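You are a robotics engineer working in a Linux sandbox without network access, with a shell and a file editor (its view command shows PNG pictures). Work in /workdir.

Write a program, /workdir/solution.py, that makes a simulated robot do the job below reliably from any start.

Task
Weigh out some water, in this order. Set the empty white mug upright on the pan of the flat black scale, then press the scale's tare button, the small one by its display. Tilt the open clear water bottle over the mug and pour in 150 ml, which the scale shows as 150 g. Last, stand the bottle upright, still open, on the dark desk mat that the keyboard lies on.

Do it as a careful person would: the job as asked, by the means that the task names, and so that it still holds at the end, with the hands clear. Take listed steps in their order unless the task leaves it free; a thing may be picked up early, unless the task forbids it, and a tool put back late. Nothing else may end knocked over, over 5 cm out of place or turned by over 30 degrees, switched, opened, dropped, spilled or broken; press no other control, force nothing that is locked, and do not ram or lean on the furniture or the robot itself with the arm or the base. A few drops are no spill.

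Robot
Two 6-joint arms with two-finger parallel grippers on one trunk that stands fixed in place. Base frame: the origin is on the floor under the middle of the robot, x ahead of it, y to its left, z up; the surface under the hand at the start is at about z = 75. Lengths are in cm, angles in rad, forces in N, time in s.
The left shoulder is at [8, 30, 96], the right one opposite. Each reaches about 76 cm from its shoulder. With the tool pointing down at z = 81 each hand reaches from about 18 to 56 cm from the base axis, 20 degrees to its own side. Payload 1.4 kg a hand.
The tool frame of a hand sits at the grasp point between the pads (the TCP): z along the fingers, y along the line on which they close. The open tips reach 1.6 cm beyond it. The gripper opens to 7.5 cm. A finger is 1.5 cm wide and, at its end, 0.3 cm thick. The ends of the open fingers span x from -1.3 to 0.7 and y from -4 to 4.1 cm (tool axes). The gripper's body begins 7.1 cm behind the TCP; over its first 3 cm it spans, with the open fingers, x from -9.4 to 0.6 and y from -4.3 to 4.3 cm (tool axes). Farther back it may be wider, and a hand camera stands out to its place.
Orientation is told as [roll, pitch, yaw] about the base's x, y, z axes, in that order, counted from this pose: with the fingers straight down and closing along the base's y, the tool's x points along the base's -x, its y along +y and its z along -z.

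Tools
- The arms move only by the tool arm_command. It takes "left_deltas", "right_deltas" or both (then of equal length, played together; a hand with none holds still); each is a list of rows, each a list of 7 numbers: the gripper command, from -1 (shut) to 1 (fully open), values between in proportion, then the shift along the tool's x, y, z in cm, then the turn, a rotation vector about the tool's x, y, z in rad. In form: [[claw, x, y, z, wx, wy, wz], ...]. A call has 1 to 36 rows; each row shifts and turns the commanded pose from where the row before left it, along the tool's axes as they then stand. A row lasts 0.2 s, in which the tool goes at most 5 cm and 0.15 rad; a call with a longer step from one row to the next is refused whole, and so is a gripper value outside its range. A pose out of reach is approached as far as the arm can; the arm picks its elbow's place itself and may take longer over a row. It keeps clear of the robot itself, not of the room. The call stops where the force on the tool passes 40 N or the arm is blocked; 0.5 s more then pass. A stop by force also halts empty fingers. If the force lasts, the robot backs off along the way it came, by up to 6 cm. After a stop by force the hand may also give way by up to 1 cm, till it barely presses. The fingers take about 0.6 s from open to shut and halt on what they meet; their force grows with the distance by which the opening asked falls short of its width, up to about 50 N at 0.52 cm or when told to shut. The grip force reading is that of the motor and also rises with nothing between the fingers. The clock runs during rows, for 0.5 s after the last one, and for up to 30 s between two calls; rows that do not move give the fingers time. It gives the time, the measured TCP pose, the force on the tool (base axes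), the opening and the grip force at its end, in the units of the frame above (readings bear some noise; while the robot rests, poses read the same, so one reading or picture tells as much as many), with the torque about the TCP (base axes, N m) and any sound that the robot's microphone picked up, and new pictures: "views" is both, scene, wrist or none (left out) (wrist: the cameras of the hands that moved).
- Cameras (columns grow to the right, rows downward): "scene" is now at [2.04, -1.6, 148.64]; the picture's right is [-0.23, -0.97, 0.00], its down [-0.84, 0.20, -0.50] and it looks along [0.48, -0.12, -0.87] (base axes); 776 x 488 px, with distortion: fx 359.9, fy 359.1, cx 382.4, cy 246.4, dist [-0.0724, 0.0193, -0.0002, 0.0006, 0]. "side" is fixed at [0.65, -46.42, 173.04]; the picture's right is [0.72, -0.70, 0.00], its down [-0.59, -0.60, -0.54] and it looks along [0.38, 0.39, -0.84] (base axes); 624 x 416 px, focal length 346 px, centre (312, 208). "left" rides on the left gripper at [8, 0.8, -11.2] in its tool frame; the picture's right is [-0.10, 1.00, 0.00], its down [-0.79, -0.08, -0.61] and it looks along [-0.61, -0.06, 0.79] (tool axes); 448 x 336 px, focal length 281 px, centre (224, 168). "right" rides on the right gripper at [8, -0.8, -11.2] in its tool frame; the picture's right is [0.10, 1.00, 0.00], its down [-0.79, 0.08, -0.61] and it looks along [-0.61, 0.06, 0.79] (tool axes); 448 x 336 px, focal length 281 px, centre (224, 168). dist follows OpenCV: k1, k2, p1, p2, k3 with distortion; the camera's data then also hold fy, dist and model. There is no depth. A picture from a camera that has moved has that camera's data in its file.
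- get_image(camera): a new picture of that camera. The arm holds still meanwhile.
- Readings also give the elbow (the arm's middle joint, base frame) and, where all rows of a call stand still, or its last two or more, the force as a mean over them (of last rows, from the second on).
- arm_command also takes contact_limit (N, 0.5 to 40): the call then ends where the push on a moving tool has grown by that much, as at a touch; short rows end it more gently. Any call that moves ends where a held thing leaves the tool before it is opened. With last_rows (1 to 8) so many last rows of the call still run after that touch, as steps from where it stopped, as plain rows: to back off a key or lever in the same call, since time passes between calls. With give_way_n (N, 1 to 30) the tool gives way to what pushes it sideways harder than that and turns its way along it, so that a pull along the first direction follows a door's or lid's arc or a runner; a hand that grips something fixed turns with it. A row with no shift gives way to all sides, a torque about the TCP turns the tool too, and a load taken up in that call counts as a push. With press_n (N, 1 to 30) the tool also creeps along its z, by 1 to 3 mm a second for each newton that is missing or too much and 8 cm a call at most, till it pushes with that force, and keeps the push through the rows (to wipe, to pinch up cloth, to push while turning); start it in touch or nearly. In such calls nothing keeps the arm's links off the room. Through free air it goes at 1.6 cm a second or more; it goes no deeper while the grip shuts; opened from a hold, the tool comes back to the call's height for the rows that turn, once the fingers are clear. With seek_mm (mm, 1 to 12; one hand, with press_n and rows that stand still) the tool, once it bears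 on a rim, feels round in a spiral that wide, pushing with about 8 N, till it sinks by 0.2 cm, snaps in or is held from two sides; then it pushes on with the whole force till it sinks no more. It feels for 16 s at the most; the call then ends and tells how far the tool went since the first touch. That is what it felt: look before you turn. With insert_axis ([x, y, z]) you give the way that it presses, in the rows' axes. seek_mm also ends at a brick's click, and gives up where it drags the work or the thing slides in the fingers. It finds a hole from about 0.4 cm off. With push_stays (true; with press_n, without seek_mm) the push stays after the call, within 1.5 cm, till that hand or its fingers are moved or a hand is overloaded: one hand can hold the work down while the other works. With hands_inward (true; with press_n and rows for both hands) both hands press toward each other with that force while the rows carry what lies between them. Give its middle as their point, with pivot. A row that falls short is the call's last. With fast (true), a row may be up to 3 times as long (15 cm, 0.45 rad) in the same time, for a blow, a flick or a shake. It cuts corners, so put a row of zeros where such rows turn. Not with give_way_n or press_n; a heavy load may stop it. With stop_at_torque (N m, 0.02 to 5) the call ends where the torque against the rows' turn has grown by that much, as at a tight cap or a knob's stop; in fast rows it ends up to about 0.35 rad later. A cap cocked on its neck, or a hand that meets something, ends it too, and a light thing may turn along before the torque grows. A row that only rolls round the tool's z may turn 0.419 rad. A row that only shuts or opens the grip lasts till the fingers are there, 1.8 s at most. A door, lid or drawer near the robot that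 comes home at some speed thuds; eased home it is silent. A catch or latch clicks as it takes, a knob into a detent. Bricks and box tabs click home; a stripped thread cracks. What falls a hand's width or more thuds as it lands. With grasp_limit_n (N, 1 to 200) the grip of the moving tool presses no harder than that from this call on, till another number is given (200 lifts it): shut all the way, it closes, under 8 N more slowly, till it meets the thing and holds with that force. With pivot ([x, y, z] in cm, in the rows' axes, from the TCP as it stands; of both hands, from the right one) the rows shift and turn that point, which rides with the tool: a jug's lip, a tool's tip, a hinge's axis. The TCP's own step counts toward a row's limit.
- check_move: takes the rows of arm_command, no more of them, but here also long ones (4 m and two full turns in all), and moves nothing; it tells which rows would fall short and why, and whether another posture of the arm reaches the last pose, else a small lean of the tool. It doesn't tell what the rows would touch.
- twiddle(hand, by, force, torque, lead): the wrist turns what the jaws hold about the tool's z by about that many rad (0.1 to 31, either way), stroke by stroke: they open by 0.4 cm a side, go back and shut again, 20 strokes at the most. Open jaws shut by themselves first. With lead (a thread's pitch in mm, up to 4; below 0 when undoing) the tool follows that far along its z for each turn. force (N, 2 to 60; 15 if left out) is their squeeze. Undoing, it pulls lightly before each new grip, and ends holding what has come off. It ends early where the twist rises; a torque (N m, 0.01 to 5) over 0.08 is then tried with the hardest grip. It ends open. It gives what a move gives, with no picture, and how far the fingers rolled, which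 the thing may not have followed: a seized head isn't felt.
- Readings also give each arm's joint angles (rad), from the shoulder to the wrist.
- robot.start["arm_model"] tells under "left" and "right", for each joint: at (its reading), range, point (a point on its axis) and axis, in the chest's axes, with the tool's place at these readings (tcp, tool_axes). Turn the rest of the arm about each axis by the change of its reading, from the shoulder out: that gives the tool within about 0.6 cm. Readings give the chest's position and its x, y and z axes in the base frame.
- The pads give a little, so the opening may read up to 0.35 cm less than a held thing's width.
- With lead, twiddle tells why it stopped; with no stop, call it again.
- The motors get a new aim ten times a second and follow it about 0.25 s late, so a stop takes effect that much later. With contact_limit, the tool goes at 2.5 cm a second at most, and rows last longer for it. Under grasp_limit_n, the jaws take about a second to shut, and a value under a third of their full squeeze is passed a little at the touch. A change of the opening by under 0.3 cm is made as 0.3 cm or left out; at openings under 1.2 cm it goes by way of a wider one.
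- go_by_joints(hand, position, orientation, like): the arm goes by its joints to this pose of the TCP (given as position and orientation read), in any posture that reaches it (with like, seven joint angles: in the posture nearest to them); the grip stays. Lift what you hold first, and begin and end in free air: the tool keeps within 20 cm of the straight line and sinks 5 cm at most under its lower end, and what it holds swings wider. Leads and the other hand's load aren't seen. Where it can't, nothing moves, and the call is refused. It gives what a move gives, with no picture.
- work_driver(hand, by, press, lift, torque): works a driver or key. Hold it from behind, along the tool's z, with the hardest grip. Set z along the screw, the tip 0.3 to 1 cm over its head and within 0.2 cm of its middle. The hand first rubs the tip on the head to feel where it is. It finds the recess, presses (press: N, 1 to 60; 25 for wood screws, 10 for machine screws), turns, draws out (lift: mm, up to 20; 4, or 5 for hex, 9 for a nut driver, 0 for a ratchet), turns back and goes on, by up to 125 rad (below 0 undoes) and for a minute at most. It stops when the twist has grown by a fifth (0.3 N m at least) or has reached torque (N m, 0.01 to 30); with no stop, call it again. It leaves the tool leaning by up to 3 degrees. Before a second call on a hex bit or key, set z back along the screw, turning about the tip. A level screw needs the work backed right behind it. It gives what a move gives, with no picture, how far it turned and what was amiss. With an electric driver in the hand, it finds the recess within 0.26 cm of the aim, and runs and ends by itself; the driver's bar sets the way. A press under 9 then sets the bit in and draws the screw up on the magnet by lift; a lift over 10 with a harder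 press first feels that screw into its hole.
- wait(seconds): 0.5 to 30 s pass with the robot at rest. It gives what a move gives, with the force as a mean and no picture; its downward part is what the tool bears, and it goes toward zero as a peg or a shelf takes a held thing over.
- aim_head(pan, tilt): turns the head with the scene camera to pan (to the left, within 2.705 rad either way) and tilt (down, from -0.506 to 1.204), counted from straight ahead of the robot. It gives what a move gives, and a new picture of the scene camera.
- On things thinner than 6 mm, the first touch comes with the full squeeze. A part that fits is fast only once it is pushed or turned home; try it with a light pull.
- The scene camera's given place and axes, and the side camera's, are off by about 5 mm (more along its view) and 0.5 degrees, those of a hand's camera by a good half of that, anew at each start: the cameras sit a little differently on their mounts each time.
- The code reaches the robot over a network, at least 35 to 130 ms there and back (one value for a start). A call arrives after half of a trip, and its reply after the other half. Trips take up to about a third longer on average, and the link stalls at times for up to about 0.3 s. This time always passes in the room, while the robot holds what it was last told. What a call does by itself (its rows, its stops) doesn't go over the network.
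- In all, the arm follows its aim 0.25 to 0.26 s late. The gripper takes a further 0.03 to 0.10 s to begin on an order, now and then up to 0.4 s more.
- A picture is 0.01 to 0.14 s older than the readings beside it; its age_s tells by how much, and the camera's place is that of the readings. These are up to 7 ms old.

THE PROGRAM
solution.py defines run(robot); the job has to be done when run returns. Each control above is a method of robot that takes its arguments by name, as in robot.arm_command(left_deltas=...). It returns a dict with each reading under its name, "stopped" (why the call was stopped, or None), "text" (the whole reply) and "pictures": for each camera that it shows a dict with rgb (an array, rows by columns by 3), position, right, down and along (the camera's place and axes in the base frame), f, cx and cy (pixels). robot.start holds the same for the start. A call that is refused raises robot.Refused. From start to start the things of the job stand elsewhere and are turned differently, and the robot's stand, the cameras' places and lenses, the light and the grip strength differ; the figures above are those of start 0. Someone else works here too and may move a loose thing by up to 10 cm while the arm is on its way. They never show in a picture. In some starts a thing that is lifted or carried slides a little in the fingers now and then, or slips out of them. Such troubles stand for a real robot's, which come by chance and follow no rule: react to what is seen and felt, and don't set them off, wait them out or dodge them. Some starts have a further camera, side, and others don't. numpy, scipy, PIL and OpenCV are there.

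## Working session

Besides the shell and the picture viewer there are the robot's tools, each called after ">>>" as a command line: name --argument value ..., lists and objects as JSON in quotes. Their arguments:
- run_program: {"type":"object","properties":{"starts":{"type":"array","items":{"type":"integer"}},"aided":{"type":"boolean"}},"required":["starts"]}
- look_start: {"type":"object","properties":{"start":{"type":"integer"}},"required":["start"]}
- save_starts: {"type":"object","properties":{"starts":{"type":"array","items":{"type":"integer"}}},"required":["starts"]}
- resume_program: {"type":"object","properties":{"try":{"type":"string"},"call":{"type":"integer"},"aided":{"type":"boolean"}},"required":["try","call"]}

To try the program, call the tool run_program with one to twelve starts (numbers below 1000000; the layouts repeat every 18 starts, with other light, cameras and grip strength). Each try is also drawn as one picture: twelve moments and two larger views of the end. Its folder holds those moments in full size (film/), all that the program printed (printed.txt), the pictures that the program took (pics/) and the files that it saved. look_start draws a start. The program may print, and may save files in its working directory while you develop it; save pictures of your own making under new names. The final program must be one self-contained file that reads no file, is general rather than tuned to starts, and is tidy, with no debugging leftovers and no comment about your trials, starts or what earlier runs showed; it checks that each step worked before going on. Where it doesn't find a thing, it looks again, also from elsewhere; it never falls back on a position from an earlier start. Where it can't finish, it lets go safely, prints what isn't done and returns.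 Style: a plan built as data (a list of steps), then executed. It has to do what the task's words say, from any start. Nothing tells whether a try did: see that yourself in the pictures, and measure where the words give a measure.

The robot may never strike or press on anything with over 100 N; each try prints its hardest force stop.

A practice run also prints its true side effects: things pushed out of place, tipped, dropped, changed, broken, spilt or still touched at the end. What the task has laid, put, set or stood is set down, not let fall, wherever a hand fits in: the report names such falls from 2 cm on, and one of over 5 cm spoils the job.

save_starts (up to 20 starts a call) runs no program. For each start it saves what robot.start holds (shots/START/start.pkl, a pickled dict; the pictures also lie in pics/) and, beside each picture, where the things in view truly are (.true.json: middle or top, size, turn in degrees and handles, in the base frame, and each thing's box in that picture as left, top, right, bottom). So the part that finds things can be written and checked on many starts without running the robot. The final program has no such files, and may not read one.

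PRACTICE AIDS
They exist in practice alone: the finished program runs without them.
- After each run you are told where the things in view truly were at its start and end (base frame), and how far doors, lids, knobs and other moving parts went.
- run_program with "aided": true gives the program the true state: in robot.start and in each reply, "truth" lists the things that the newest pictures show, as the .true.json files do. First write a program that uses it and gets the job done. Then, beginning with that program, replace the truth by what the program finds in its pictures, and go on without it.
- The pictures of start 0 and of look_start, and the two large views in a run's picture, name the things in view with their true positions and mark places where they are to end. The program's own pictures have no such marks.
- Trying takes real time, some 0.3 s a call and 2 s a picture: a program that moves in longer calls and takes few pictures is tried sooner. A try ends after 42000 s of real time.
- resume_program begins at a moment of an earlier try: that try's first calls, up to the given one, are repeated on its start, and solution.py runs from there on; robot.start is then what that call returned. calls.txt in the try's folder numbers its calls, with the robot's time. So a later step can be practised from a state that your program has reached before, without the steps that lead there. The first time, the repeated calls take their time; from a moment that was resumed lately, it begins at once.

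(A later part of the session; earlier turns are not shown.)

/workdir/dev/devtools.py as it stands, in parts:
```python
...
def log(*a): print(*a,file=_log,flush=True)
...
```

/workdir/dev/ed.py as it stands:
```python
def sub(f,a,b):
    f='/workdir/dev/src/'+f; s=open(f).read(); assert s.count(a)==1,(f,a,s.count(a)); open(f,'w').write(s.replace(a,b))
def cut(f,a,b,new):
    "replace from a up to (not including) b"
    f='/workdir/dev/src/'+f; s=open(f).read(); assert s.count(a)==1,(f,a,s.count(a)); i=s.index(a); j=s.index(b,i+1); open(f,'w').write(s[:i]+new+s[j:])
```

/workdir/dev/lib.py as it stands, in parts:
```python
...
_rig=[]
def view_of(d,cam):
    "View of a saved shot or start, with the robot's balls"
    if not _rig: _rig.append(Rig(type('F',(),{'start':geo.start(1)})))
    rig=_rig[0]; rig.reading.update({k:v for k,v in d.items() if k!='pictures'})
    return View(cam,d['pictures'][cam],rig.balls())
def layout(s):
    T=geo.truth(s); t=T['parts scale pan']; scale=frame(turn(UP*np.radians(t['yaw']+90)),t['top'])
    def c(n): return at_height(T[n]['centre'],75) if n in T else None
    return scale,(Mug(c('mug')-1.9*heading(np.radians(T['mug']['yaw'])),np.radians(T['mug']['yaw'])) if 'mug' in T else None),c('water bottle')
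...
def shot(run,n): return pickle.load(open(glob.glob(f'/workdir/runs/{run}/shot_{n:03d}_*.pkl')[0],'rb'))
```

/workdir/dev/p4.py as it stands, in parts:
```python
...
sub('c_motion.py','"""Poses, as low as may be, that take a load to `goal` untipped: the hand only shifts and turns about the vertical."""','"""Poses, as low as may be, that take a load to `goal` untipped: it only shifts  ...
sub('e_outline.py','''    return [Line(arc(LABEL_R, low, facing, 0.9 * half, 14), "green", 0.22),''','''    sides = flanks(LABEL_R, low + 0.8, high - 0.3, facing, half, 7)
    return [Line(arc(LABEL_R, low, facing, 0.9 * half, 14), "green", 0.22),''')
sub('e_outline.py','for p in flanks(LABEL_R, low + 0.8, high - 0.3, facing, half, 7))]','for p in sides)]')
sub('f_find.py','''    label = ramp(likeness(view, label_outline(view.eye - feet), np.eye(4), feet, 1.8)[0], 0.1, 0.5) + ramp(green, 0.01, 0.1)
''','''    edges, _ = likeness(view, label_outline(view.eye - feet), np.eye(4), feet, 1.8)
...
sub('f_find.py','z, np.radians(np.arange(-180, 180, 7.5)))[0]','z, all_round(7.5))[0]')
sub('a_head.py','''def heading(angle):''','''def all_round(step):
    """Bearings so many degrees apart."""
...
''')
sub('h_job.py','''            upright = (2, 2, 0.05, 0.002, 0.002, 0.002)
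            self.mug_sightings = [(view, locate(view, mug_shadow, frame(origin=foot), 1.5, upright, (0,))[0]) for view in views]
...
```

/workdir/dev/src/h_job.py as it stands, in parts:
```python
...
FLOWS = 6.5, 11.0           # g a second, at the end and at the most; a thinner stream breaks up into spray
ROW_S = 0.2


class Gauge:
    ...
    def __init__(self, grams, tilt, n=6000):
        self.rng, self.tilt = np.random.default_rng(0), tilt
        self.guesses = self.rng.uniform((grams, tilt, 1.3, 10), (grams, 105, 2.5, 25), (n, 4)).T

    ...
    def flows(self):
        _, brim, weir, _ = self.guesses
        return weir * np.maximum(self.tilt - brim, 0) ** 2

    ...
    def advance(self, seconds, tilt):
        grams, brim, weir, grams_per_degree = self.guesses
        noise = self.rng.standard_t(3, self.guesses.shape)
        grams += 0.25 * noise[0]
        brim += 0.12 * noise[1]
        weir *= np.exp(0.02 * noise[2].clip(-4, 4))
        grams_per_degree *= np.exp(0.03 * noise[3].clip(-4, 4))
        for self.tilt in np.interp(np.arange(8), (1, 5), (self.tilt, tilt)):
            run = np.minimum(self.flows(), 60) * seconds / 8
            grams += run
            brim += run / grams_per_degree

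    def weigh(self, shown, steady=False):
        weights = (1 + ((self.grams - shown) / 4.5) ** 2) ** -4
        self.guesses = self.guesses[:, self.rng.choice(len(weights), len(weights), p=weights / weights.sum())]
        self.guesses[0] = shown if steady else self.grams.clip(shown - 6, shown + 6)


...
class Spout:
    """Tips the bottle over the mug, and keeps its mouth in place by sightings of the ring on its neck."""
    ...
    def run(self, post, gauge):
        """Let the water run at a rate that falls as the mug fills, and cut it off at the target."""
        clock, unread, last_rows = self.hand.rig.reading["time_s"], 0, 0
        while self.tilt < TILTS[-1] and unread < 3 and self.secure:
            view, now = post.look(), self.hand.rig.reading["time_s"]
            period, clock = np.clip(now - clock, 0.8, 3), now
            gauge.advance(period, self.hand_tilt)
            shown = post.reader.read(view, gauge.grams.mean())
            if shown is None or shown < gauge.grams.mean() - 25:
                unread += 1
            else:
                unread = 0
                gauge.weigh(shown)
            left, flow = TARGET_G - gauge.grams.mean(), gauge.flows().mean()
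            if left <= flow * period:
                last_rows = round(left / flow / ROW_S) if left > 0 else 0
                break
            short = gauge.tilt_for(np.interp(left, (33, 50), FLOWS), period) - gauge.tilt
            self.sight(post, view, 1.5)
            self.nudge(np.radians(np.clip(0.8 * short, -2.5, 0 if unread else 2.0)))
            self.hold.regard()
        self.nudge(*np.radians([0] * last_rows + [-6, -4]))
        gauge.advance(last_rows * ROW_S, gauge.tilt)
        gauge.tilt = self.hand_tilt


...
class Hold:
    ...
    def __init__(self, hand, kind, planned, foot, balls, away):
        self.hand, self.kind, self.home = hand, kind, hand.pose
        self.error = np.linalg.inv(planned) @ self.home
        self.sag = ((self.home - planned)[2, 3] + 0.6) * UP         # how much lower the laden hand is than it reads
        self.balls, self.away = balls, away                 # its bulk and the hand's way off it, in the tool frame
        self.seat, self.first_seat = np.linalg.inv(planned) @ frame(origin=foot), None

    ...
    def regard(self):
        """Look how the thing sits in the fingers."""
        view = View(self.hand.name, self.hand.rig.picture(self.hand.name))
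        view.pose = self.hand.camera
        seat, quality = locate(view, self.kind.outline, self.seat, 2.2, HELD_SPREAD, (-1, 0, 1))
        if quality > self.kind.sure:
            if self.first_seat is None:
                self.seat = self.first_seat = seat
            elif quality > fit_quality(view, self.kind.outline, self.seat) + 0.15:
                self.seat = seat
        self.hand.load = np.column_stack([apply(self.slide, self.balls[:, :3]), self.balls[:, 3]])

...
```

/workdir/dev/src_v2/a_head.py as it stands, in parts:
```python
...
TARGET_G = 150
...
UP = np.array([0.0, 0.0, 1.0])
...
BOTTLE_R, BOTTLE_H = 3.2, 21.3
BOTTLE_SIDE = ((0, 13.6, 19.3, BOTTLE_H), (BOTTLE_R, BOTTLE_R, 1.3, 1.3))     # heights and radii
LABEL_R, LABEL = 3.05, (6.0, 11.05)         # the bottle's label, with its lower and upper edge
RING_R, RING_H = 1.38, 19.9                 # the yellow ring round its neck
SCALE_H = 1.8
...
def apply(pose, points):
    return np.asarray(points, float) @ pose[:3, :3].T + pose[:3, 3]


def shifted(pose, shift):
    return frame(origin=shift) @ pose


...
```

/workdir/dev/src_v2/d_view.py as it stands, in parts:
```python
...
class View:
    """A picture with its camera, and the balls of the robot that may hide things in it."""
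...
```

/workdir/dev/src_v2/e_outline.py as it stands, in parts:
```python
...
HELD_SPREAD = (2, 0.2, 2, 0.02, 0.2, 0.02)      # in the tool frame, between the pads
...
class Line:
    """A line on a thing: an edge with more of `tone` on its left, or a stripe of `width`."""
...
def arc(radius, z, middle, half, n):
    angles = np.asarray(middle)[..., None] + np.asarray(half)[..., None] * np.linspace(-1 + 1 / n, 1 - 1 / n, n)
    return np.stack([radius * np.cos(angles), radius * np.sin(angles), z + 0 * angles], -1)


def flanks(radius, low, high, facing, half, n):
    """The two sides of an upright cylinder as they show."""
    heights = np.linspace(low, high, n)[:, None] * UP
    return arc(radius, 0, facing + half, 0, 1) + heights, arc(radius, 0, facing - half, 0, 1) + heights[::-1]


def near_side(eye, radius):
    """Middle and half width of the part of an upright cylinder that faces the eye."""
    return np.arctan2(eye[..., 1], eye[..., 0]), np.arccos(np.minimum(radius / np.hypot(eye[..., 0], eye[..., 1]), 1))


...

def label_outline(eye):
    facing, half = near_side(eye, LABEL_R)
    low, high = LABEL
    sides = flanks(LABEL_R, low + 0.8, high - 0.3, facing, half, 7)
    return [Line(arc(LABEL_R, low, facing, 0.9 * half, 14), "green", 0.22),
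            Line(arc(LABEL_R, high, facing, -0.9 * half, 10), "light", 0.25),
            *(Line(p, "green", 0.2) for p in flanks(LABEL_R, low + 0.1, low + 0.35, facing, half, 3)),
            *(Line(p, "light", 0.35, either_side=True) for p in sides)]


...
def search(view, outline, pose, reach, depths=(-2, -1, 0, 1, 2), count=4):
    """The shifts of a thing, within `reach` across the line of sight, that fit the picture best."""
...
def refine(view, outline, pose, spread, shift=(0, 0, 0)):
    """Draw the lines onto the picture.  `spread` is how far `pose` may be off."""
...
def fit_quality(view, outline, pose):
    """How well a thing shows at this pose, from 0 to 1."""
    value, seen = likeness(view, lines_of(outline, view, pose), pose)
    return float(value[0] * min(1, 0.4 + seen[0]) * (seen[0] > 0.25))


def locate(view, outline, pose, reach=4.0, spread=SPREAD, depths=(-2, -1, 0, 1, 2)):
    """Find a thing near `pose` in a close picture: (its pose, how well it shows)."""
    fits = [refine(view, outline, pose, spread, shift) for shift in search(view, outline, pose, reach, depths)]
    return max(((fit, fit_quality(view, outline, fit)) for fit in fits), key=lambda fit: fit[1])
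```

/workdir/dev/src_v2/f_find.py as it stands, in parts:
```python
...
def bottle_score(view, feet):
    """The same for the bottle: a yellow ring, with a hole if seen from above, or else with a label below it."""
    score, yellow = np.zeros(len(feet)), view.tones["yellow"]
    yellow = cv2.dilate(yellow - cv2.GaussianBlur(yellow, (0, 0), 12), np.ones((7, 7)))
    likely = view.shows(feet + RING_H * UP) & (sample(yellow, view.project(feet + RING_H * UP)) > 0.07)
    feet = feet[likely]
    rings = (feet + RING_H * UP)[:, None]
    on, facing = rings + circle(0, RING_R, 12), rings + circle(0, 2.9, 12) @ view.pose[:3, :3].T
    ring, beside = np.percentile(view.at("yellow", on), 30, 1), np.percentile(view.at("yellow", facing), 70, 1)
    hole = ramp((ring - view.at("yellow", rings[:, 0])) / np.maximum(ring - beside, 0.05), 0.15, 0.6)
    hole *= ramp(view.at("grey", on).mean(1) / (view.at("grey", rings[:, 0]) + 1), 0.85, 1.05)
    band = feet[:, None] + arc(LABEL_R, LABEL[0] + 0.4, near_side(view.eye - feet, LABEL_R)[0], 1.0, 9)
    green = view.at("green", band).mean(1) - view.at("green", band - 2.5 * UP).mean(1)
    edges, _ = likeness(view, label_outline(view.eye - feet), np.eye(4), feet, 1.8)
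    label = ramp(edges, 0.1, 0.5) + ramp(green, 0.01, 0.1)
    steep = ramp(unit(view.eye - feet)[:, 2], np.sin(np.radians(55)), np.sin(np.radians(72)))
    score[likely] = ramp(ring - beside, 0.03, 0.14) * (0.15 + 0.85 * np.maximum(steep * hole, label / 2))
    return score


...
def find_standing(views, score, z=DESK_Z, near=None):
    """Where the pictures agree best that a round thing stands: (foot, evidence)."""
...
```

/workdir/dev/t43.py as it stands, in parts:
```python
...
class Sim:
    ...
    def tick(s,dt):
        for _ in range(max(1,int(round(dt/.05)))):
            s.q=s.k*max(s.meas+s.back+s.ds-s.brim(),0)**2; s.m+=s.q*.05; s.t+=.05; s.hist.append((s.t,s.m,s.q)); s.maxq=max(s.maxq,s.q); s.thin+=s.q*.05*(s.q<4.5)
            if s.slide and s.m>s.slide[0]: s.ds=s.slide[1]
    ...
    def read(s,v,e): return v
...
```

```bash
cd /workdir/dev; cat > t48.py <<'E'
# replay real pours through the gauge: one-step prediction errors, and the run-on
from lib import *
import re
P=[]
for f in sorted(glob.glob('/workdir/runs/*/log.txt')):
    seq=[];last=None;fin=None
    for l in open(f):
        m=re.search(r'READ (\S+) exp',l)
        if m:
            last=m[1]
            if seq and len(seq[-1][3])>1 and last!='None': fin=int(last)
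        m=re.search(r'NUDGE t (\S+) cmd (\S+) meas (\S+) step \[(.*?)\]',l)
        if m:
            if fin is not None: break
            seq.append((float(m[1]),float(m[3]),None if last in(None,'None') else int(last),m[4].split())); last=None
    if len(seq)>10 and fin: P.append((f.split('/')[3],seq,fin))
print(len(P))
def make(w,ng,nb,nk,ngd,gd,clipw):
    class G(Gauge):
        def __init__(s,g,t):
            s.rng,s.tilt=np.random.default_rng(0),t; s.guesses=s.rng.uniform((g,t,1.3,gd[0]),(g,105,2.5,gd[1]),(3000,4)).T
        def advance(s,seconds,tilt):
            grams,brim,weir,gpd=s.guesses; n=s.rng.standard_t(3,s.guesses.shape)
            grams+=ng*n[0]; brim+=nb*n[1]; weir*=np.exp(nk*n[2].clip(-4,4)); gpd*=np.exp(ngd*n[3].clip(-4,4))
            for s.tilt in np.interp(np.arange(8),(1,5),(s.tilt,tilt)):
                run=np.minimum(s.flows(),60)*seconds/8; grams+=run; brim+=run/gpd
        def weigh(s,shown,steady=False):
            ws=(1+((s.grams-shown)/w)**2)**-4; s.guesses=s.guesses[:,s.rng.choice(len(ws),len(ws),p=ws/ws.sum())]; s.guesses[0]=s.grams.clip(shown-clipw,shown+clipw)
    return G
def ev(*a,show=False):
    G=make(*a); E=[];F=[]
    for name,seq,fin in P:
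        g=G(0,seq[0][1]); t0=seq[0][0]-1
        for t,m,shown,st in seq:
            g.advance(np.clip(t-t0,.8,3),m); t0=t
            if shown is None: continue
            if shown>45: E.append((shown,shown-g.grams.mean()))
            g.weigh(shown)
        rows=sum(float(x)==0 for x in st); F.append((fin-g.grams.mean(),g.flows().mean(),rows))
        if show: print(name,shown,'%.1f flow %.1f'%(g.grams.mean(),g.flows().mean()),st,fin,'runon %.2f'%((fin-g.grams.mean())/g.flows().mean()-.2*rows))
    E=np.array(E);F=np.array(F); A=np.column_stack([np.ones(len(F)),F[:,1],F[:,1]*F[:,2]*.2]); c=np.linalg.lstsq(A,F[:,0],rcond=None)[0]
    print(a,'mean %.2f rms %.2f max %.1f'%(E[:,1].mean(),np.sqrt((E[:,1]**2).mean()),abs(E[:,1]).max()),'fit',c,'res %.2f'%(F[:,0]-A@c).std(),flush=True)
ev(4.5,.25,.12,.02,.03,(10,25),6,show=True)
for a in eval(sys.argv[1]): ev(*a)
E
python3 t48.py "[(3.5,.25,.12,.02,.03,(10,25),6),(4.5,.25,.2,.02,.03,(10,25),6),(4.5,.6,.12,.02,.03,(10,25),6),(4.5,.25,.12,.02,.06,(12,28),6),(3.5,.5,.16,.02,.05,(12,26),3),(4.5,.25,.12,.02,.03,(10,25),2)]"
```

```text
49
009_start1 144 143.0 flow 3.9 ['-6.', '-4.'] 143 runon -0.01
009_start4 148 147.5 flow 2.4 ['-6.', '-4.'] 146 runon -0.64
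010_start0 150 149.5 flow 2.9 ['-6.', '-4.'] 147 runon -0.88
010_start10 150 149.6 flow 3.1 ['-6.', '-4.'] 149 runon -0.18
010_start2 150 149.8 flow 2.2 ['-6.', '-4.'] 149 runon -0.34
010_start3 149 148.5 flow 3.9 ['-6.', '-4.'] 148 runon -0.13
010_start5 149 148.4 flow 2.1 ['-6.', '-4.'] 148 runon -0.17
010_start6 149 149.4 flow 2.0 ['-6.', '-4.'] 146 runon -1.73
012_start0 150 149.7 flow 3.0 ['-6.', '-4.'] 148 runon -0.56
012_start11 151 150.3 flow 2.6 ['-6.', '-4.'] 148 runon -0.91
012_start2 149 148.4 flow 2.5 ['-6.', '-4.'] 147 runon -0.56
012_start7 151 150.9 flow 3.7 ['-6.', '-4.'] 150 runon -0.24
012_start8 150 149.8 flow 2.8 ['-6.', '-4.'] 147 runon -1.00
012_start9 148 147.4 flow 4.6 ['-6.', '-4.'] 146 runon -0.30
013_start11 150 149.6 flow 3.2 ['-6.', '-4.'] 152 runon 0.74
014_start11 149 149.0 flow 2.4 ['-6.', '-4.'] 147 runon -0.84
014_start12 151 150.3 flow 2.5 ['-6.', '-4.'] 150 runon -0.14
014_start13 149 147.4 flow 3.6 ['-6.', '-4.'] 148 runon 0.17
014_start14 148 147.7 flow 3.7 ['-6.', '-4.'] 147 runon -0.18
014_start15 149 149.4 flow 3.2 ['-6.', '-4.'] 147 runon -0.75
014_start16 151 150.5 flow 4.2 ['-6.', '-4.'] 151 runon 0.12
014_start17 149 148.0 flow 3.8 ['-6.', '-4.'] 147 runon -0.26
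015_start37 150 149.7 flow 5.9 ['-6.', '-4.'] 150 runon 0.05
015_start39 149 149.3 flow 2.3 ['-6.', '-4.'] 147 runon -0.98
015_start40 151 150.2 flow 1.7 ['-6.', '-4.'] 149 runon -0.71
015_start41 149 149.0 flow 2.9 ['-6.', '-4.'] 147 runon -0.69
015_start42 149 149.7 flow 2.1 ['-6.', '-4.'] 147 runon -1.28
016_start46 150 149.6 flow 2.9 ['-6.', '-4.'] 148 runon -0.57
016_start82 151 150.4 flow 2.6 ['-6.', '-4.'] 150 runon -0.14
017_start1000 149 149.3 flow 2.1 ['-6.', '-4.'] 146 runon -1.61
017_start1001 149 149.1 flow 2.4 ['-6.', '-4.'] 148 runon -0.46
017_start64 None 7.5 flow 5.7 ['-6.', '-4.'] 15 runon 1.31
019_start100 148 147.8 flow 2.3 ['-6.', '-4.'] 147 runon -0.34
019_start1000 149 148.3 flow 2.8 ['-6.', '-4.'] 147 runon -0.46
019_start64 150 149.4 flow 3.6 ['-6.', '-4.'] 149 runon -0.10
019_start82 149 148.4 flow 2.7 ['-6.', '-4.'] 148 runon -0.16
021_start210 152 151.1 flow 2.3 ['-6.', '-4.'] 150 runon -0.46
024_start224 150 150.2 flow 6.9 ['-6.', '-4.'] 152 runon 0.25
024_start225 148 146.8 flow 11.3 ['0.', '0.', '-6.', '-4.'] 158 runon 0.59
024_start226 143 143.6 flow 8.9 ['0.', '0.', '0.', '0.', '-6.', '-4.'] 152 runon 0.15
024_start227 150 150.5 flow 7.2 ['-6.', '-4.'] 153 runon 0.35
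024_start228 145 145.0 flow 6.9 ['0.', '0.', '0.', '-6.', '-4.'] 151 runon 0.27
024_start229 150 149.6 flow 5.2 ['-6.', '-4.'] 151 runon 0.28
024_start230 143 142.1 flow 8.1 ['0.', '0.', '0.', '0.', '0.', '-6.', '-4.'] 151 runon 0.10
024_start231 148 147.7 flow 5.1 ['0.', '0.', '-6.', '-4.'] 149 runon -0.14
024_start232 146 146.3 flow 7.2 ['0.', '0.', '0.', '-6.', '-4.'] 152 runon 0.19
024_start233 150 149.6 flow 6.4 ['-6.', '-4.'] 151 runon 0.23
024_start234 151 151.0 flow 7.8 ['-6.', '-4.'] 153 runon 0.25
024_start240 147 146.4 flow 5.1 ['0.', '0.', '0.', '-6.', '-4.'] 149 runon -0.09
(4.5, 0.25, 0.12, 0.02, 0.03, (10, 25), 6) mean 1.11 rms 2.00 max 7.7 fit [-3.91  0.96  0.64] res 1.31
(3.5, 0.25, 0.12, 0.02, 0.03, (10, 25), 6) mean 0.91 rms 1.89 max 7.5 fit [-4.12  0.97  0.62] res 1.08
(4.5, 0.25, 0.2, 0.02, 0.03, (10, 25), 6) mean 0.91 rms 1.86 max 7.7 fit [-4.13  1.    0.63] res 1.26
(4.5, 0.6, 0.12, 0.02, 0.03, (10, 25), 6) mean 1.02 rms 1.95 max 7.4 fit [-3.99  0.98  0.66] res 1.27
(4.5, 0.25, 0.12, 0.02, 0.06, (12, 28), 6) mean 0.86 rms 1.91 max 7.0 fit [-4.04  0.93  0.65] res 1.08
(3.5, 0.5, 0.16, 0.02, 0.05, (12, 26), 3) mean 0.79 rms 1.83 max 7.3 fit [-4.12  0.93  0.67] res 0.98
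(4.5, 0.25, 0.12, 0.02, 0.03, (10, 25), 2) mean 1.05 rms 1.94 max 7.5 fit [-3.97  0.96  0.66] res 1.36
```

```bash
cd /workdir/dev; cp -r src src_v3; cat > /tmp/e1.py <<'E'
import sys; sys.path.insert(0,'/workdir/dev')
from ed import *
sub('h_job.py','ROW_S = 0.2\n','ROW_S, RUN_ON_S = 0.2, 0.3  # a row of a move, and the time for which the water still comes after the cut\n')
sub('h_job.py','(grams, tilt, 1.3, 10), (grams, 105, 2.5, 25)','(grams, tilt, 1.3, 11), (grams, 105, 2.5, 26)')
sub('h_job.py','grams += 0.25 * noise[0]','grams += 0.4 * noise[0]')
sub('h_job.py','brim += 0.12 * noise[1]','brim += 0.14 * noise[1]')
sub('h_job.py','np.exp(0.03 * noise[3]','np.exp(0.05 * noise[3]')
sub('h_job.py','- shown) / 4.5)','- shown) / 3.8)')
sub('h_job.py','clip(shown - 6, shown + 6)','clip(shown - 4, shown + 4)')
sub('h_job.py','''            left, flow = TARGET_G - gauge.grams.mean(), gauge.flows().mean()
''','''            flow = gauge.flows().mean()
            left = TARGET_G - gauge.grams.mean() - flow * RUN_ON_S
''')
sub('h_job.py','np.interp(left, (33, 50), FLOWS)','np.interp(left, (30, 47), FLOWS)')
E
python3 /tmp/e1.py
cat > t49.py <<'E'
from t43 import *
import t43
old={}
for f in sorted(glob.glob('/workdir/dev/src_v3/*.py')): exec(compile(open(f).read(),f,'exec'),old)
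def trial2(seed,run,G,slide=False):
    r=np.random.default_rng(seed+999); s=Sim(seed,r.uniform(70,84),r.uniform(1.3,2.6),(r.uniform(10,130),r.uniform(-3,3)) if slide else None); g=G(0,62,2500); grams=0; n=0
    for _ in range(4):
        if grams>=147: break
        run(s,s,g); s.tick(2); s.reading['time_s']=s.t; grams=round(s.m); g.weigh(grams,True); n+=1
    return s.m,n,s.t,s.maxq,s.thin
for t43.IMP in (.45,):
  for slide in (False,True):
    for name,run,G in (('v3',old['Spout'].run,old['Gauge']),('v4',Spout.run,Gauge)):
        R=np.array([trial2(k,run,G,slide) for k in range(120)]); print(slide,name,'final',np.percentile(R[:,0],(0,5,50,95,100)),'rounds',np.bincount(R[:,1].astype(int)),'t %.0f'%R[:,2].mean(),'maxq',np.percentile(R[:,3],(50,100)),'thin g',np.percentile(R[:,4],(50,90)),flush=True)
E
time python3 t49.py
```

```text
False v3 final [147.36 148.09 149.84 153.13 161.4 ] rounds [  0 119   1] t 30 maxq [18.85 29.54] thin g [2.86 6.42]
False v4 final [146.51 146.61 148.44 150.74 152.44] rounds [  0 103  17] t 31 maxq [18.64 29.54] thin g [3.73 7.27]
True v3 final [146.58 147.53 149.92 154.76 159.81] rounds [  0 119   1] t 30 maxq [21.88 65.15] thin g [3.93 8.58]
True v4 final [146.55 146.93 149.05 154.14 161.8 ] rounds [ 0 91 28  1] t 32 maxq [21.37 60.97] thin g [4.82 9.28]
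real	0m18.608s
user	0m18.680s
sys	0m0.051s
```

```bash
cd /workdir/dev; cat > /tmp/e2.py <<'E'
import sys; sys.path.insert(0,'/workdir/dev')
from ed import *
sub('h_job.py','ROW_S, RUN_ON_S = 0.2, 0.3  # a row of a move, and the time for which the water still comes after the cut\n','ROW_S = 0.2\nRUN_ON_S = 0.2              # for so long the water still comes after the cut\n')
sub('h_job.py','np.interp(left, (30, 47), FLOWS)','np.interp(left, (31, 48), FLOWS)')
sub('a_head.py','''LABEL_R, LABEL = 3.05, (6.0, 11.05)         # the bottle's label, with its lower and upper edge
''','''LABEL = 6.55, 11.3                          # the lower and upper edge of the bottle's label
GRIPPED_R = 2.9                             # its radius as it shows between the fingers
''')
sub('e_outline.py','''def label_outline(eye):
    facing, half = near_side(eye, LABEL_R)
    low, high = LABEL
    sides = flanks(LABEL_R, low + 0.8, high - 0.3, facing, half, 7)
    return [Line(arc(LABEL_R, low, facing, 0.9 * half, 14), "green", 0.22),
            Line(arc(LABEL_R, high, facing, -0.9 * half, 10), "light", 0.25),
            *(Line(p, "green", 0.2) for p in flanks(LABEL_R, low + 0.1, low + 0.35, facing, half, 3)),''','''def label_outline(eye, radius=BOTTLE_R):
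    facing, half = near_side(eye, radius)
    low, high = LABEL
    sides = flanks(radius, low + 0.8, high - 0.3, facing, half, 7)
    return [Line(arc(radius, low, facing, 0.9 * half, 14), "green", 0.22),
            Line(arc(radius, high, facing, -0.9 * half, 10), "light", 0.25),
            *(Line(p, "green", 0.2) for p in flanks(radius, low + 0.1, low + 0.35, facing, half, 3)),''')
sub('e_outline.py','''    facing, half = near_side(eye, LABEL_R)
    return [*label_outline(eye), Line(arc(LABEL_R, LABEL[1] + 0.1, facing, 0.85 * half, 10), "green", 0.1, 0.25)]''','''    facing, half = near_side(eye, GRIPPED_R)
    return [*label_outline(eye, GRIPPED_R),
            Line(arc(GRIPPED_R, LABEL[1] + 0.1, facing, 0.85 * half, 10), "green", 0.1, 0.25)]''')
sub('f_find.py','arc(LABEL_R, LABEL[0] + 0.4, near_side(view.eye - feet, LABEL_R)[0], 1.0, 9)','arc(BOTTLE_R, LABEL[0] + 0.4, near_side(view.eye - feet, BOTTLE_R)[0], 1.0, 9)')
E
python3 /tmp/e2.py
cat > t50.py <<'E'
from lib import *
import lib
old={}
for f in sorted(glob.glob('/workdir/dev/src_v3/*.py')): exec(compile(open(f).read(),f,'exec'),old)
H=[]
for run in sorted(os.path.basename(r) for p in ('014','015','016','019','024') for r in glob.glob(f'/workdir/runs/{p}*')):
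    F=[f for f in sorted(glob.glob(f'/workdir/runs/{run}/held_*.pkl')) if 'bottle' in pickle.load(open(f,'rb'))[0]]
    for f in (F[0],F[1],F[2],F[3],F[-9],F[-6],F[-1]) if len(F)>10 else ():
        n=int(os.path.basename(f)[5:8]); _,exp,found,q=pickle.load(open(f,'rb')); d=shot(run,n); cam=list(d['pictures'])[0]
        cam=os.path.basename(glob.glob(f'/workdir/runs/{run}/shot_{n:03d}_*')[0])[9:-4]
        view_of(d,cam); v=View(cam,d['pictures'][cam]); v.pose=lib._rig[0].hands[cam].camera; H.append((v,found,run))
def score(name,o):
    h=[locate(v,o,P,2.2,HELD_SPREAD,(-1,0,1)) for v,P,_ in H]; hq=np.array([a[1] for a in h]).reshape(-1,7); hs=np.array([apply(a[0],9*UP) for a in h]).reshape(-1,7,3)
    w=np.linalg.norm(hs-np.median(hs,1,keepdims=True),axis=2); ok=hq>.54
    print(name,'q %.3f'%hq.mean(),np.percentile(hq,(5,10,25,50,75)),'sure %.2f'%ok.mean(),'runs w first two %.2f'%ok[:,:2].any(1).mean(),'scatter',np.percentile(w[ok],(50,90,97,100)),'seat',hs[ok].mean(0),flush=True); return hq
print(len(H))
a=score('old',old['held_bottle_outline'])
for lib.GRIPPED_R in eval(sys.argv[1]): b=score(lib.GRIPPED_R,held_bottle_outline)
for r,x,y in zip([h[2] for h in H[::7]],a,b): print(r.ljust(14),x,y)
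E
time python3 t50.py "[3.05,2.75,2.9]"
```

```text
210
old q 0.606 [0.37 0.4  0.55 0.63 0.71] sure 0.76 runs w first two 0.80 scatter [0.06 0.24 0.44 0.91] seat [ 0.02 -0.03 -0.51]
3.05 q 0.550 [0.37 0.39 0.45 0.54 0.67] sure 0.49 runs w first two 0.47 scatter [0.11 0.45 0.78 1.39] seat [ 0.38  0.03 -0.35]
2.75 q 0.553 [0.38 0.41 0.49 0.57 0.62] sure 0.62 runs w first two 0.70 scatter [0.1  0.5  0.58 0.85] seat [ 1.01  0.   -1.24]
2.9 q 0.600 [0.38 0.39 0.46 0.64 0.72] sure 0.67 runs w first two 0.63 scatter [0.06 0.16 0.3  0.47] seat [ 0.78  0.02 -0.9 ]
014_start11    [0.72 0.74 0.73 0.77 0.78 0.75 0.7 ] [0.74 0.77 0.74 0.75 0.77 0.76 0.71]
014_start12    [0.64 0.67 0.68 0.75 0.72 0.75 0.73] [0.64 0.68 0.7  0.76 0.76 0.77 0.75]
014_start13    [0.77 0.74 0.68 0.76 0.83 0.83 0.79] [0.77 0.74 0.67 0.77 0.84 0.86 0.79]
014_start14    [0.57 0.59 0.67 0.74 0.76 0.74 0.65] [0.44 0.44 0.47 0.74 0.78 0.72 0.66]
014_start15    [0.65 0.63 0.74 0.73 0.74 0.74 0.69] [0.42 0.42 0.73 0.73 0.74 0.77 0.68]
014_start16    [0.6  0.62 0.61 0.56 0.64 0.67 0.59] [0.59 0.63 0.68 0.57 0.66 0.68 0.62]
014_start17    [0.56 0.49 0.49 0.56 0.63 0.56 0.46] [0.5  0.49 0.49 0.56 0.62 0.56 0.44]
015_start37    [0.67 0.68 0.58 0.67 0.74 0.75 0.65] [0.69 0.72 0.62 0.68 0.77 0.77 0.68]
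015_start39    [0.62 0.63 0.6  0.65 0.8  0.78 0.63] [0.64 0.39 0.43 0.66 0.82 0.8  0.65]
015_start40    [0.63 0.63 0.68 0.72 0.75 0.75 0.74] [0.65 0.62 0.67 0.71 0.75 0.75 0.72]
015_start41    [0.6  0.64 0.62 0.52 0.63 0.6  0.77] [0.62 0.67 0.63 0.5  0.64 0.62 0.77]
015_start42    [0.63 0.65 0.55 0.65 0.69 0.71 0.51] [0.64 0.65 0.46 0.67 0.7  0.71 0.49]
016_start46    [0.47 0.39 0.42 0.18 0.26 0.32 0.2 ] [0.41 0.39 0.42 0.28 0.12 0.32 0.21]
016_start82    [0.34 0.41 0.37 0.41 0.4  0.4  0.4 ] [0.32 0.38 0.37 0.42 0.41 0.38 0.39]
019_start100   [0.4  0.3  0.37 0.39 0.43 0.5  0.38] [0.42 0.39 0.36 0.42 0.45 0.51 0.39]
019_start1000  [0.47 0.45 0.65 0.41 0.35 0.43 0.42] [0.48 0.45 0.65 0.38 0.38 0.41 0.43]
019_start64    [0.37 0.34 0.34 0.45 0.48 0.44 0.39] [0.38 0.33 0.38 0.41 0.49 0.45 0.39]
019_start82    [0.62 0.66 0.76 0.65 0.76 0.76 0.8 ] [0.64 0.71 0.76 0.71 0.76 0.77 0.79]
024_start224   [0.63 0.56 0.55 0.54 0.57 0.6  0.7 ] [0.64 0.58 0.6  0.57 0.62 0.63 0.71]
024_start225   [0.56 0.52 0.56 0.75 0.78 0.8  0.59] [0.45 0.42 0.48 0.74 0.79 0.78 0.58]
024_start226   [0.39 0.46 0.35 0.42 0.46 0.46 0.47] [0.41 0.47 0.35 0.43 0.47 0.45 0.47]
024_start227   [0.61 0.6  0.55 0.53 0.65 0.69 0.56] [0.61 0.62 0.6  0.55 0.68 0.72 0.57]
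024_start228   [0.57 0.66 0.7  0.72 0.79 0.77 0.69] [0.58 0.65 0.7  0.74 0.81 0.82 0.7 ]
024_start229   [0.6  0.56 0.55 0.64 0.58 0.62 0.69] [0.65 0.59 0.58 0.68 0.64 0.66 0.7 ]
024_start230   [0.68 0.63 0.68 0.64 0.81 0.76 0.63] [0.44 0.41 0.7  0.52 0.81 0.77 0.63]
024_start231   [0.56 0.62 0.61 0.66 0.69 0.72 0.61] [0.57 0.44 0.39 0.67 0.7  0.72 0.64]
024_start232   [0.43 0.55 0.54 0.55 0.61 0.66 0.57] [0.42 0.59 0.56 0.56 0.62 0.66 0.58]
024_start233   [0.61 0.64 0.61 0.64 0.73 0.76 0.68] [0.41 0.67 0.4  0.67 0.77 0.8  0.69]
024_start234   [0.55 0.58 0.59 0.48 0.66 0.71 0.57] [0.51 0.56 0.55 0.44 0.67 0.7  0.45]
024_start240   [0.69 0.67 0.72 0.74 0.75 0.74 0.74] [0.7  0.71 0.75 0.76 0.79 0.78 0.76]
real	0m59.124s
user	0m58.617s
sys	0m0.492s
```

```bash
cd /workdir/dev; sed -i 's/^def score(name,o):/def score(name,o,sh=(0,0,0)):/; s/locate(v,o,P,2.2/locate(v,o,shifted(P,sh),2.2/; s/b=score(lib.GRIPPED_R,held_bottle_outline)/b=score(lib.GRIPPED_R,held_bottle_outline,eval(sys.argv[2]))/' t50.py; python3 t50.py "[2.9]" "(.75,0,-.4)" | head -34;  python3 t47.py "[]"; grep -h "SLIDE bottle" /workdir/runs/024_start2{25,30,33}/log.txt | head -3; sed -n 1,200p src/g_plan.py | grep -n -A28 "class BottleGrip\|^BOTTLE_GRIPS"
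```

```text
210
old q 0.606 [0.37 0.4  0.55 0.63 0.71] sure 0.76 runs w first two 0.80 scatter [0.06 0.24 0.44 0.91] seat [ 0.02 -0.03 -0.51]
2.9 q 0.616 [0.37 0.4  0.55 0.64 0.71] sure 0.76 runs w first two 0.77 scatter [0.05 0.18 0.31 0.4 ] seat [ 0.79  0.01 -0.96]
014_start11    [0.72 0.74 0.73 0.77 0.78 0.75 0.7 ] [0.74 0.77 0.74 0.75 0.77 0.76 0.72]
014_start12    [0.64 0.67 0.68 0.75 0.72 0.75 0.73] [0.64 0.68 0.7  0.76 0.75 0.76 0.75]
014_start13    [0.77 0.74 0.68 0.76 0.83 0.83 0.79] [0.78 0.74 0.66 0.77 0.84 0.86 0.79]
014_start14    [0.57 0.59 0.67 0.74 0.76 0.74 0.65] [0.58 0.6  0.68 0.74 0.79 0.7  0.66]
014_start15    [0.65 0.63 0.74 0.73 0.74 0.74 0.69] [0.66 0.63 0.74 0.72 0.74 0.76 0.68]
014_start16    [0.6  0.62 0.61 0.56 0.64 0.67 0.59] [0.59 0.64 0.68 0.58 0.65 0.68 0.63]
014_start17    [0.56 0.49 0.49 0.56 0.63 0.56 0.46] [0.53 0.5  0.49 0.56 0.62 0.56 0.44]
015_start37    [0.67 0.68 0.58 0.67 0.74 0.75 0.65] [0.69 0.71 0.62 0.68 0.77 0.77 0.68]
015_start39    [0.62 0.63 0.6  0.65 0.8  0.78 0.63] [0.64 0.67 0.67 0.68 0.82 0.8  0.66]
015_start40    [0.63 0.63 0.68 0.72 0.75 0.75 0.74] [0.64 0.62 0.67 0.71 0.75 0.75 0.72]
015_start41    [0.6  0.64 0.62 0.52 0.63 0.6  0.77] [0.62 0.66 0.63 0.48 0.64 0.62 0.77]
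015_start42    [0.63 0.65 0.55 0.65 0.69 0.71 0.51] [0.64 0.65 0.55 0.67 0.7  0.71 0.5 ]
016_start46    [0.47 0.39 0.42 0.18 0.26 0.32 0.2 ] [0.41 0.4  0.45 0.13 0.14 0.34 0.16]
016_start82    [0.34 0.41 0.37 0.41 0.4  0.4  0.4 ] [0.36 0.39 0.38 0.41 0.41 0.39 0.4 ]
019_start100   [0.4  0.3  0.37 0.39 0.43 0.5  0.38] [0.42 0.36 0.37 0.39 0.45 0.51 0.39]
019_start1000  [0.47 0.45 0.65 0.41 0.35 0.43 0.42] [0.48 0.45 0.64 0.4  0.39 0.41 0.4 ]
019_start64    [0.37 0.34 0.34 0.45 0.48 0.44 0.39] [0.36 0.36 0.39 0.47 0.5  0.44 0.41]
019_start82    [0.62 0.66 0.76 0.65 0.76 0.76 0.8 ] [0.7  0.7  0.76 0.71 0.76 0.76 0.79]
024_start224   [0.63 0.56 0.55 0.54 0.57 0.6  0.7 ] [0.63 0.57 0.57 0.57 0.63 0.62 0.71]
024_start225   [0.56 0.52 0.56 0.75 0.78 0.8  0.59] [0.57 0.5  0.55 0.74 0.78 0.78 0.59]
024_start226   [0.39 0.46 0.35 0.42 0.46 0.46 0.47] [0.37 0.5  0.35 0.43 0.46 0.44 0.48]
024_start227   [0.61 0.6  0.55 0.53 0.65 0.69 0.56] [0.61 0.61 0.6  0.55 0.68 0.72 0.57]
024_start228   [0.57 0.66 0.7  0.72 0.79 0.77 0.69] [0.58 0.65 0.7  0.75 0.81 0.82 0.69]
024_start229   [0.6  0.56 0.55 0.64 0.58 0.62 0.69] [0.65 0.59 0.58 0.68 0.64 0.66 0.7 ]
024_start230   [0.68 0.63 0.68 0.64 0.81 0.76 0.63] [0.66 0.63 0.69 0.63 0.81 0.77 0.63]
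024_start231   [0.56 0.62 0.61 0.66 0.69 0.72 0.61] [0.57 0.64 0.63 0.67 0.7  0.72 0.64]
024_start232   [0.43 0.55 0.54 0.55 0.61 0.66 0.57] [0.44 0.59 0.56 0.56 0.62 0.67 0.58]
024_start233   [0.61 0.64 0.61 0.64 0.73 0.76 0.68] [0.62 0.67 0.6  0.64 0.78 0.8  0.69]
024_start234   [0.55 0.58 0.59 0.48 0.66 0.71 0.57] [0.56 0.56 0.49 0.57 0.64 0.69 0.59]
024_start240   [0.69 0.67 0.72 0.74 0.75 0.74 0.74] [0.7  0.71 0.75 0.76 0.78 0.78 0.75]
117 84
#74    SLIDE bottle q 0.55 [0. 0. 0.] [ 0.  0. -0.] seat [ 0.04  0.07 -1.36]
#77    SLIDE bottle q 0.51 [0. 0. 0.] [ 0.  0. -0.] seat [ 0.04  0.07 -1.36]
#81    SLIDE bottle q 0.56 [0. 0. 0.] [ 0.  0. -0.] seat [ 0.04  0.07 -1.36]
136:class BottleGrip:
137-    """A grip round the bottle, `height` above its foot and `depth` behind the TCP, the fingers `dip` below the horizon.
138-
139-    With no roll, the hand's camera is below the fingers."""
140-    dip: float
141-    height: float
142-    depth: float
143-    roll: float = 0.0
144-
145-    def axes(self, yaw):
146-        return tool_axes(yaw, self.dip) @ turn(self.roll * UP)
147-
148-    def point(self, height):
149-        """The point of the bottle's axis at this height, in the tool frame."""
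150-        return self.axes(0)[2] * (height - self.height) - self.depth * UP
151-
152-    def pose(self, foot, yaw):
153-        return tool_pose(self.axes(yaw), self.point(0), foot)
154-
155-    @cached_property
156-    def balls(self):
157-        heights = (3.2, 5.5, 8, 10.5, 13, 15, 16.7, 18.3, 20)
158-        return np.array([[*self.point(h), np.interp(h, *BOTTLE_SIDE) + 0.25 * (h > 4)] for h in heights])
159-
160-    @cached_property
161-    def shape(self):
162-        return np.vstack([hand_balls(2 * BOTTLE_R), self.balls])
163-
164-
165:BOTTLE_GRIPS = [BottleGrip(np.radians(dip), *rest) for dip, *rest in
166-                ((21, 9.0, 1.0), (15, 10.3, 1.1), (28, 8.4, 0.5), (28, 8.2, 1.0, np.pi), (38, 8.6, 0.6, np.pi))]
167-
168-
169-@dataclass
170-class Approach:
171-    """The way of the open hand to a grip on the bottle, rising by `slope` as it backs off."""
172-    grip: BottleGrip
173-    yaw: float
174-    slope: float
175-
176-    def pose(self, foot, back=0.0):
177-        return shifted(self.grip.pose(foot, self.yaw), back * (self.slope * UP - heading(self.yaw)))
178-
179-
180-def plan_approach(space, grip, foot, facing, step=5):
181-    """The best approach to a bottle that stands at `foot`: (merit, approach)."""
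182-    options = [Approach(grip, yaw, slope) for yaw in all_round(step) for slope in (0.15, 0.5, 1.0)]
183-    poses = [[o.pose(foot, back) for back in (0, 2.5, 5, 8)] + [o.pose(foot + LIFT * UP)] for o in options]
184-    costs = [0.12 * abs(wrap(o.yaw - facing)) + 0.25 * o.slope for o in options]
185-    return best_of(options, merit(space, poses, 2.5), costs)
186-
187-
188-def plan_stand(hand_space, load_space, grip, spots, rooms, here):
189-    """The best of the free spots on the mat to which the bottle can be carried: (spot, approach), or None."""
190-    costs = 0.25 * np.maximum(7.5 - rooms, 0) + 0.015 * np.linalg.norm(spots - here[:3, 3], axis=1)
191-    order = np.argsort(costs)[:40]
192-    merits, approaches = zip(*(plan_approach(hand_space, grip, spots[k], bearing(here[:3, 2]), 10) for k in order))
193-    for _, (spot, approach) in ranked(list(zip(spots[order], approaches)), np.array(merits), costs[order])[:12:3]:
```

```bash
cd /workdir/dev; cat > t51.py <<'E'
exec(open('t50.py').read().split('def score')[0])
H=H[::3]; rng=np.random.default_rng(0); o=held_bottle_outline
B=[locate(v,o,shifted(P,(.75,0,-.4)),2.2,HELD_SPREAD,(-1,0,1)) for v,P,_ in H]
T=[(v,P,q) for (v,_,_),(P,q) in zip(H,B) if q>.56]; print(len(T))
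offs=[rng.uniform(-1.1,1.1,3)*(1,0,1) for _ in range(3*len(T))]
def trial(name,depths,count,reach=2.2):
    t=time.time(); R=[]
    for k,d in enumerate(offs):
        v,P,q=T[k//3]; S=shifted(P,d)
        fits=[refine(v,o,S,HELD_SPREAD,s) for s in search(v,o,S,reach,depths,count)]
        F,qq=max(((f,fit_quality(v,o,f)) for f in fits),key=lambda a:a[1]); R.append((np.linalg.norm(apply(F,9*UP)-apply(P,9*UP)),qq))
    R=np.array(R); print(name,depths,count,'right %.2f wrong&sure %.2f'%((R[:,0]<.35).mean(),((R[:,0]>=.35)&(R[:,1]>.54)).mean()),'max wrong',R[R[:,1]>.54,0].max().round(2),'t %.2f'%((time.time()-t)/len(offs)),flush=True)
trial('',(-1,0,1),4); trial('',(-1,0,1),6); trial('',(-1,-.5,0,.5,1),4); trial('',(-1.2,-.6,0,.6,1.2),4);trial('',(-1.2,-.6,0,.6,1.2),4,1.8)
E
time python3 t51.py
```

```text
51
 (-1, 0, 1) 4 right 0.92 wrong&sure 0.02 max wrong 0.39 t 0.08
 (-1, 0, 1) 6 right 0.92 wrong&sure 0.03 max wrong 0.41 t 0.10
 (-1, -0.5, 0, 0.5, 1) 4 right 0.97 wrong&sure 0.03 max wrong 0.39 t 0.09
 (-1.2, -0.6, 0, 0.6, 1.2) 4 right 0.97 wrong&sure 0.03 max wrong 0.4 t 0.09
 (-1.2, -0.6, 0, 0.6, 1.2) 4 right 0.97 wrong&sure 0.03 max wrong 0.4 t 0.08
real	1m12.139s
user	1m11.010s
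sys	0m1.201s
```

```bash
cd /workdir/dev; python3 - <<'E'
from ed import *
sub('h_job.py','HELD_SPREAD, (-1, 0, 1))','HELD_SPREAD, (-1.2, -0.6, 0, 0.6, 1.2))')
sub('h_job.py','[2, 3] + 0.6) * UP','[2, 3] + 0.9) * UP')
E
cat > t52.py <<'E'
from lib import *
old={}
for f in sorted(glob.glob('/workdir/dev/src_v3/*.py')): exec(compile(open(f).read(),f,'exec'),old)
for run in sorted(os.path.basename(r) for p in ('010','012','014','015','019','024') for r in glob.glob(f'/workdir/runs/{p}*')):
    s=int(run.split('start')[1]); foot=layout(s%18)[2]; V={}
    for f in sorted(glob.glob(f'/workdir/runs/{run}/shot_*.pkl'))[:6]:
        d=pickle.load(open(f,'rb')); c=os.path.basename(f)[9:-4]
        for c in c.split('_'):
            if c in('scene','side') and c not in V and 'survey' in d['tag']: V[c]=view_of(d,c)
    out=[]
    for vs in ([V['scene']],list(V.values())):
        for sc in (old['bottle_score'],bottle_score):
            p,e=find_standing(vs,sc); out.append('%.2f/%4.1f'%(e,np.linalg.norm(p-foot) if foot is not None else -1))
    print(run.ljust(14),len(V),*out,flush=True)
E
time python3 t52.py
```

```text
010_start0     2 1.00/ 0.7 0.99/ 0.7 1.92/ 0.7 1.91/ 0.7
010_start10    2 0.72/ 0.7 0.72/ 0.7 1.72/ 0.7 1.71/ 0.7
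010_start2     2 1.00/ 0.8 1.00/ 0.8 1.99/ 0.5 1.94/ 0.5
010_start3     2 1.00/ 1.0 1.00/ 1.3 1.96/ 0.4 1.96/ 0.4
010_start5     2 1.00/ 1.0 1.00/ 1.0 1.97/ 0.7 1.96/ 0.7
010_start6     2 1.00/ 0.4 1.00/ 0.4 1.00/ 0.4 1.00/ 0.4
012_start0     2 1.00/ 0.7 0.99/ 0.7 1.93/ 0.7 1.92/ 0.7
012_start11    2 1.00/ 1.0 1.00/ 1.0 1.98/ 1.0 2.00/ 0.5
012_start2     2 1.00/ 0.8 1.00/ 0.8 1.99/ 0.5 1.94/ 0.5
012_start7     2 1.00/ 0.7 1.00/ 0.7 1.98/ 0.4 1.98/ 0.4
012_start8     2 1.00/ 0.3 1.00/ 0.3 2.00/ 0.6 2.00/ 0.6
012_start9     2 1.00/ 1.8 1.00/ 1.8 1.87/ 1.3 1.83/ 1.5
014_start11    2 1.00/ 1.0 1.00/ 1.0 1.98/ 1.0 2.00/ 0.5
014_start12    2 1.00/ 1.4 1.00/ 1.4 1.67/ 0.9 1.59/ 0.9
014_start13    2 0.82/ 0.5 0.82/ 0.5 1.92/ 0.1 1.76/ 0.3
014_start14    2 1.00/ 0.6 1.00/ 0.6 1.95/ 0.8 1.91/ 0.8
014_start15    2 1.00/ 1.3 1.00/ 1.3 1.88/ 0.9 1.94/ 0.5
014_start16    2 1.00/ 1.3 1.00/ 1.3 1.98/ 1.3 1.92/ 1.3
014_start17    2 1.00/ 1.3 1.00/ 1.3 1.98/ 0.9 1.96/ 0.9
015_start37    2 0.82/ 0.3 0.82/ 0.3 1.79/ 0.3 1.78/ 0.3
015_start39    2 1.00/ 0.9 1.00/ 0.9 1.98/ 0.5 1.98/ 0.5
015_start40    2 1.00/ 0.6 1.00/ 0.6 2.00/ 0.6 2.00/ 0.6
015_start41    2 0.36/ 0.4 0.36/ 0.4 1.31/ 0.0 1.29/ 0.3
015_start42    2 1.00/ 0.7 1.00/ 0.7 1.99/ 0.6 1.95/ 0.6
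015_start46    2 0.34/ 0.9 0.34/ 0.9 1.34/ 0.9 1.32/ 1.1
019_start100   2 0.48/ 1.3 0.48/ 1.3 1.46/ 0.7 1.48/ 0.5
019_start1000  1 0.35/ 0.5 0.35/ 0.5 0.35/ 0.5 0.35/ 0.5
019_start64    2 0.12/53.3 0.12/53.3 1.00/ 0.9 1.00/ 0.9
019_start82    2 0.67/ 1.0 0.64/ 1.0 0.99/ 0.8 0.98/ 0.7
024_start224   2 1.00/ 0.7 1.00/ 0.7 2.00/ 0.5 1.99/ 0.5
024_start225   2 1.00/ 0.4 1.00/ 0.4 1.00/ 0.4 1.00/ 0.4
024_start226   2 0.13/53.8 0.13/53.8 0.91/ 0.4 0.84/ 0.6
024_start227   2 1.00/ 1.6 1.00/ 1.6 1.99/ 1.2 1.97/ 1.2
024_start228   2 0.95/ 0.8 0.95/ 0.8 1.78/ 0.5 1.77/ 0.5
024_start229   2 1.00/ 1.0 1.00/ 1.0 1.84/ 0.4 1.81/ 0.3
024_start230   2 1.00/ 1.1 1.00/ 1.1 1.67/ 0.6 1.85/ 0.5
024_start231   2 1.00/ 0.2 1.00/ 0.2 2.00/ 0.5 2.00/ 0.2
024_start232   2 1.00/ 1.7 1.00/ 1.7 1.70/ 1.2 1.74/ 1.2
024_start233   2 1.00/ 0.5 1.00/ 0.5 1.97/ 0.5 1.98/ 0.5
024_start234   2 1.00/ 0.6 1.00/ 0.6 2.00/ 1.1 1.99/ 1.1
024_start240   2 0.81/ 0.5 0.81/ 0.5 1.12/ 0.2 1.12/ 0.2
real	0m17.099s
user	0m30.436s
sys	0m1.630s
```

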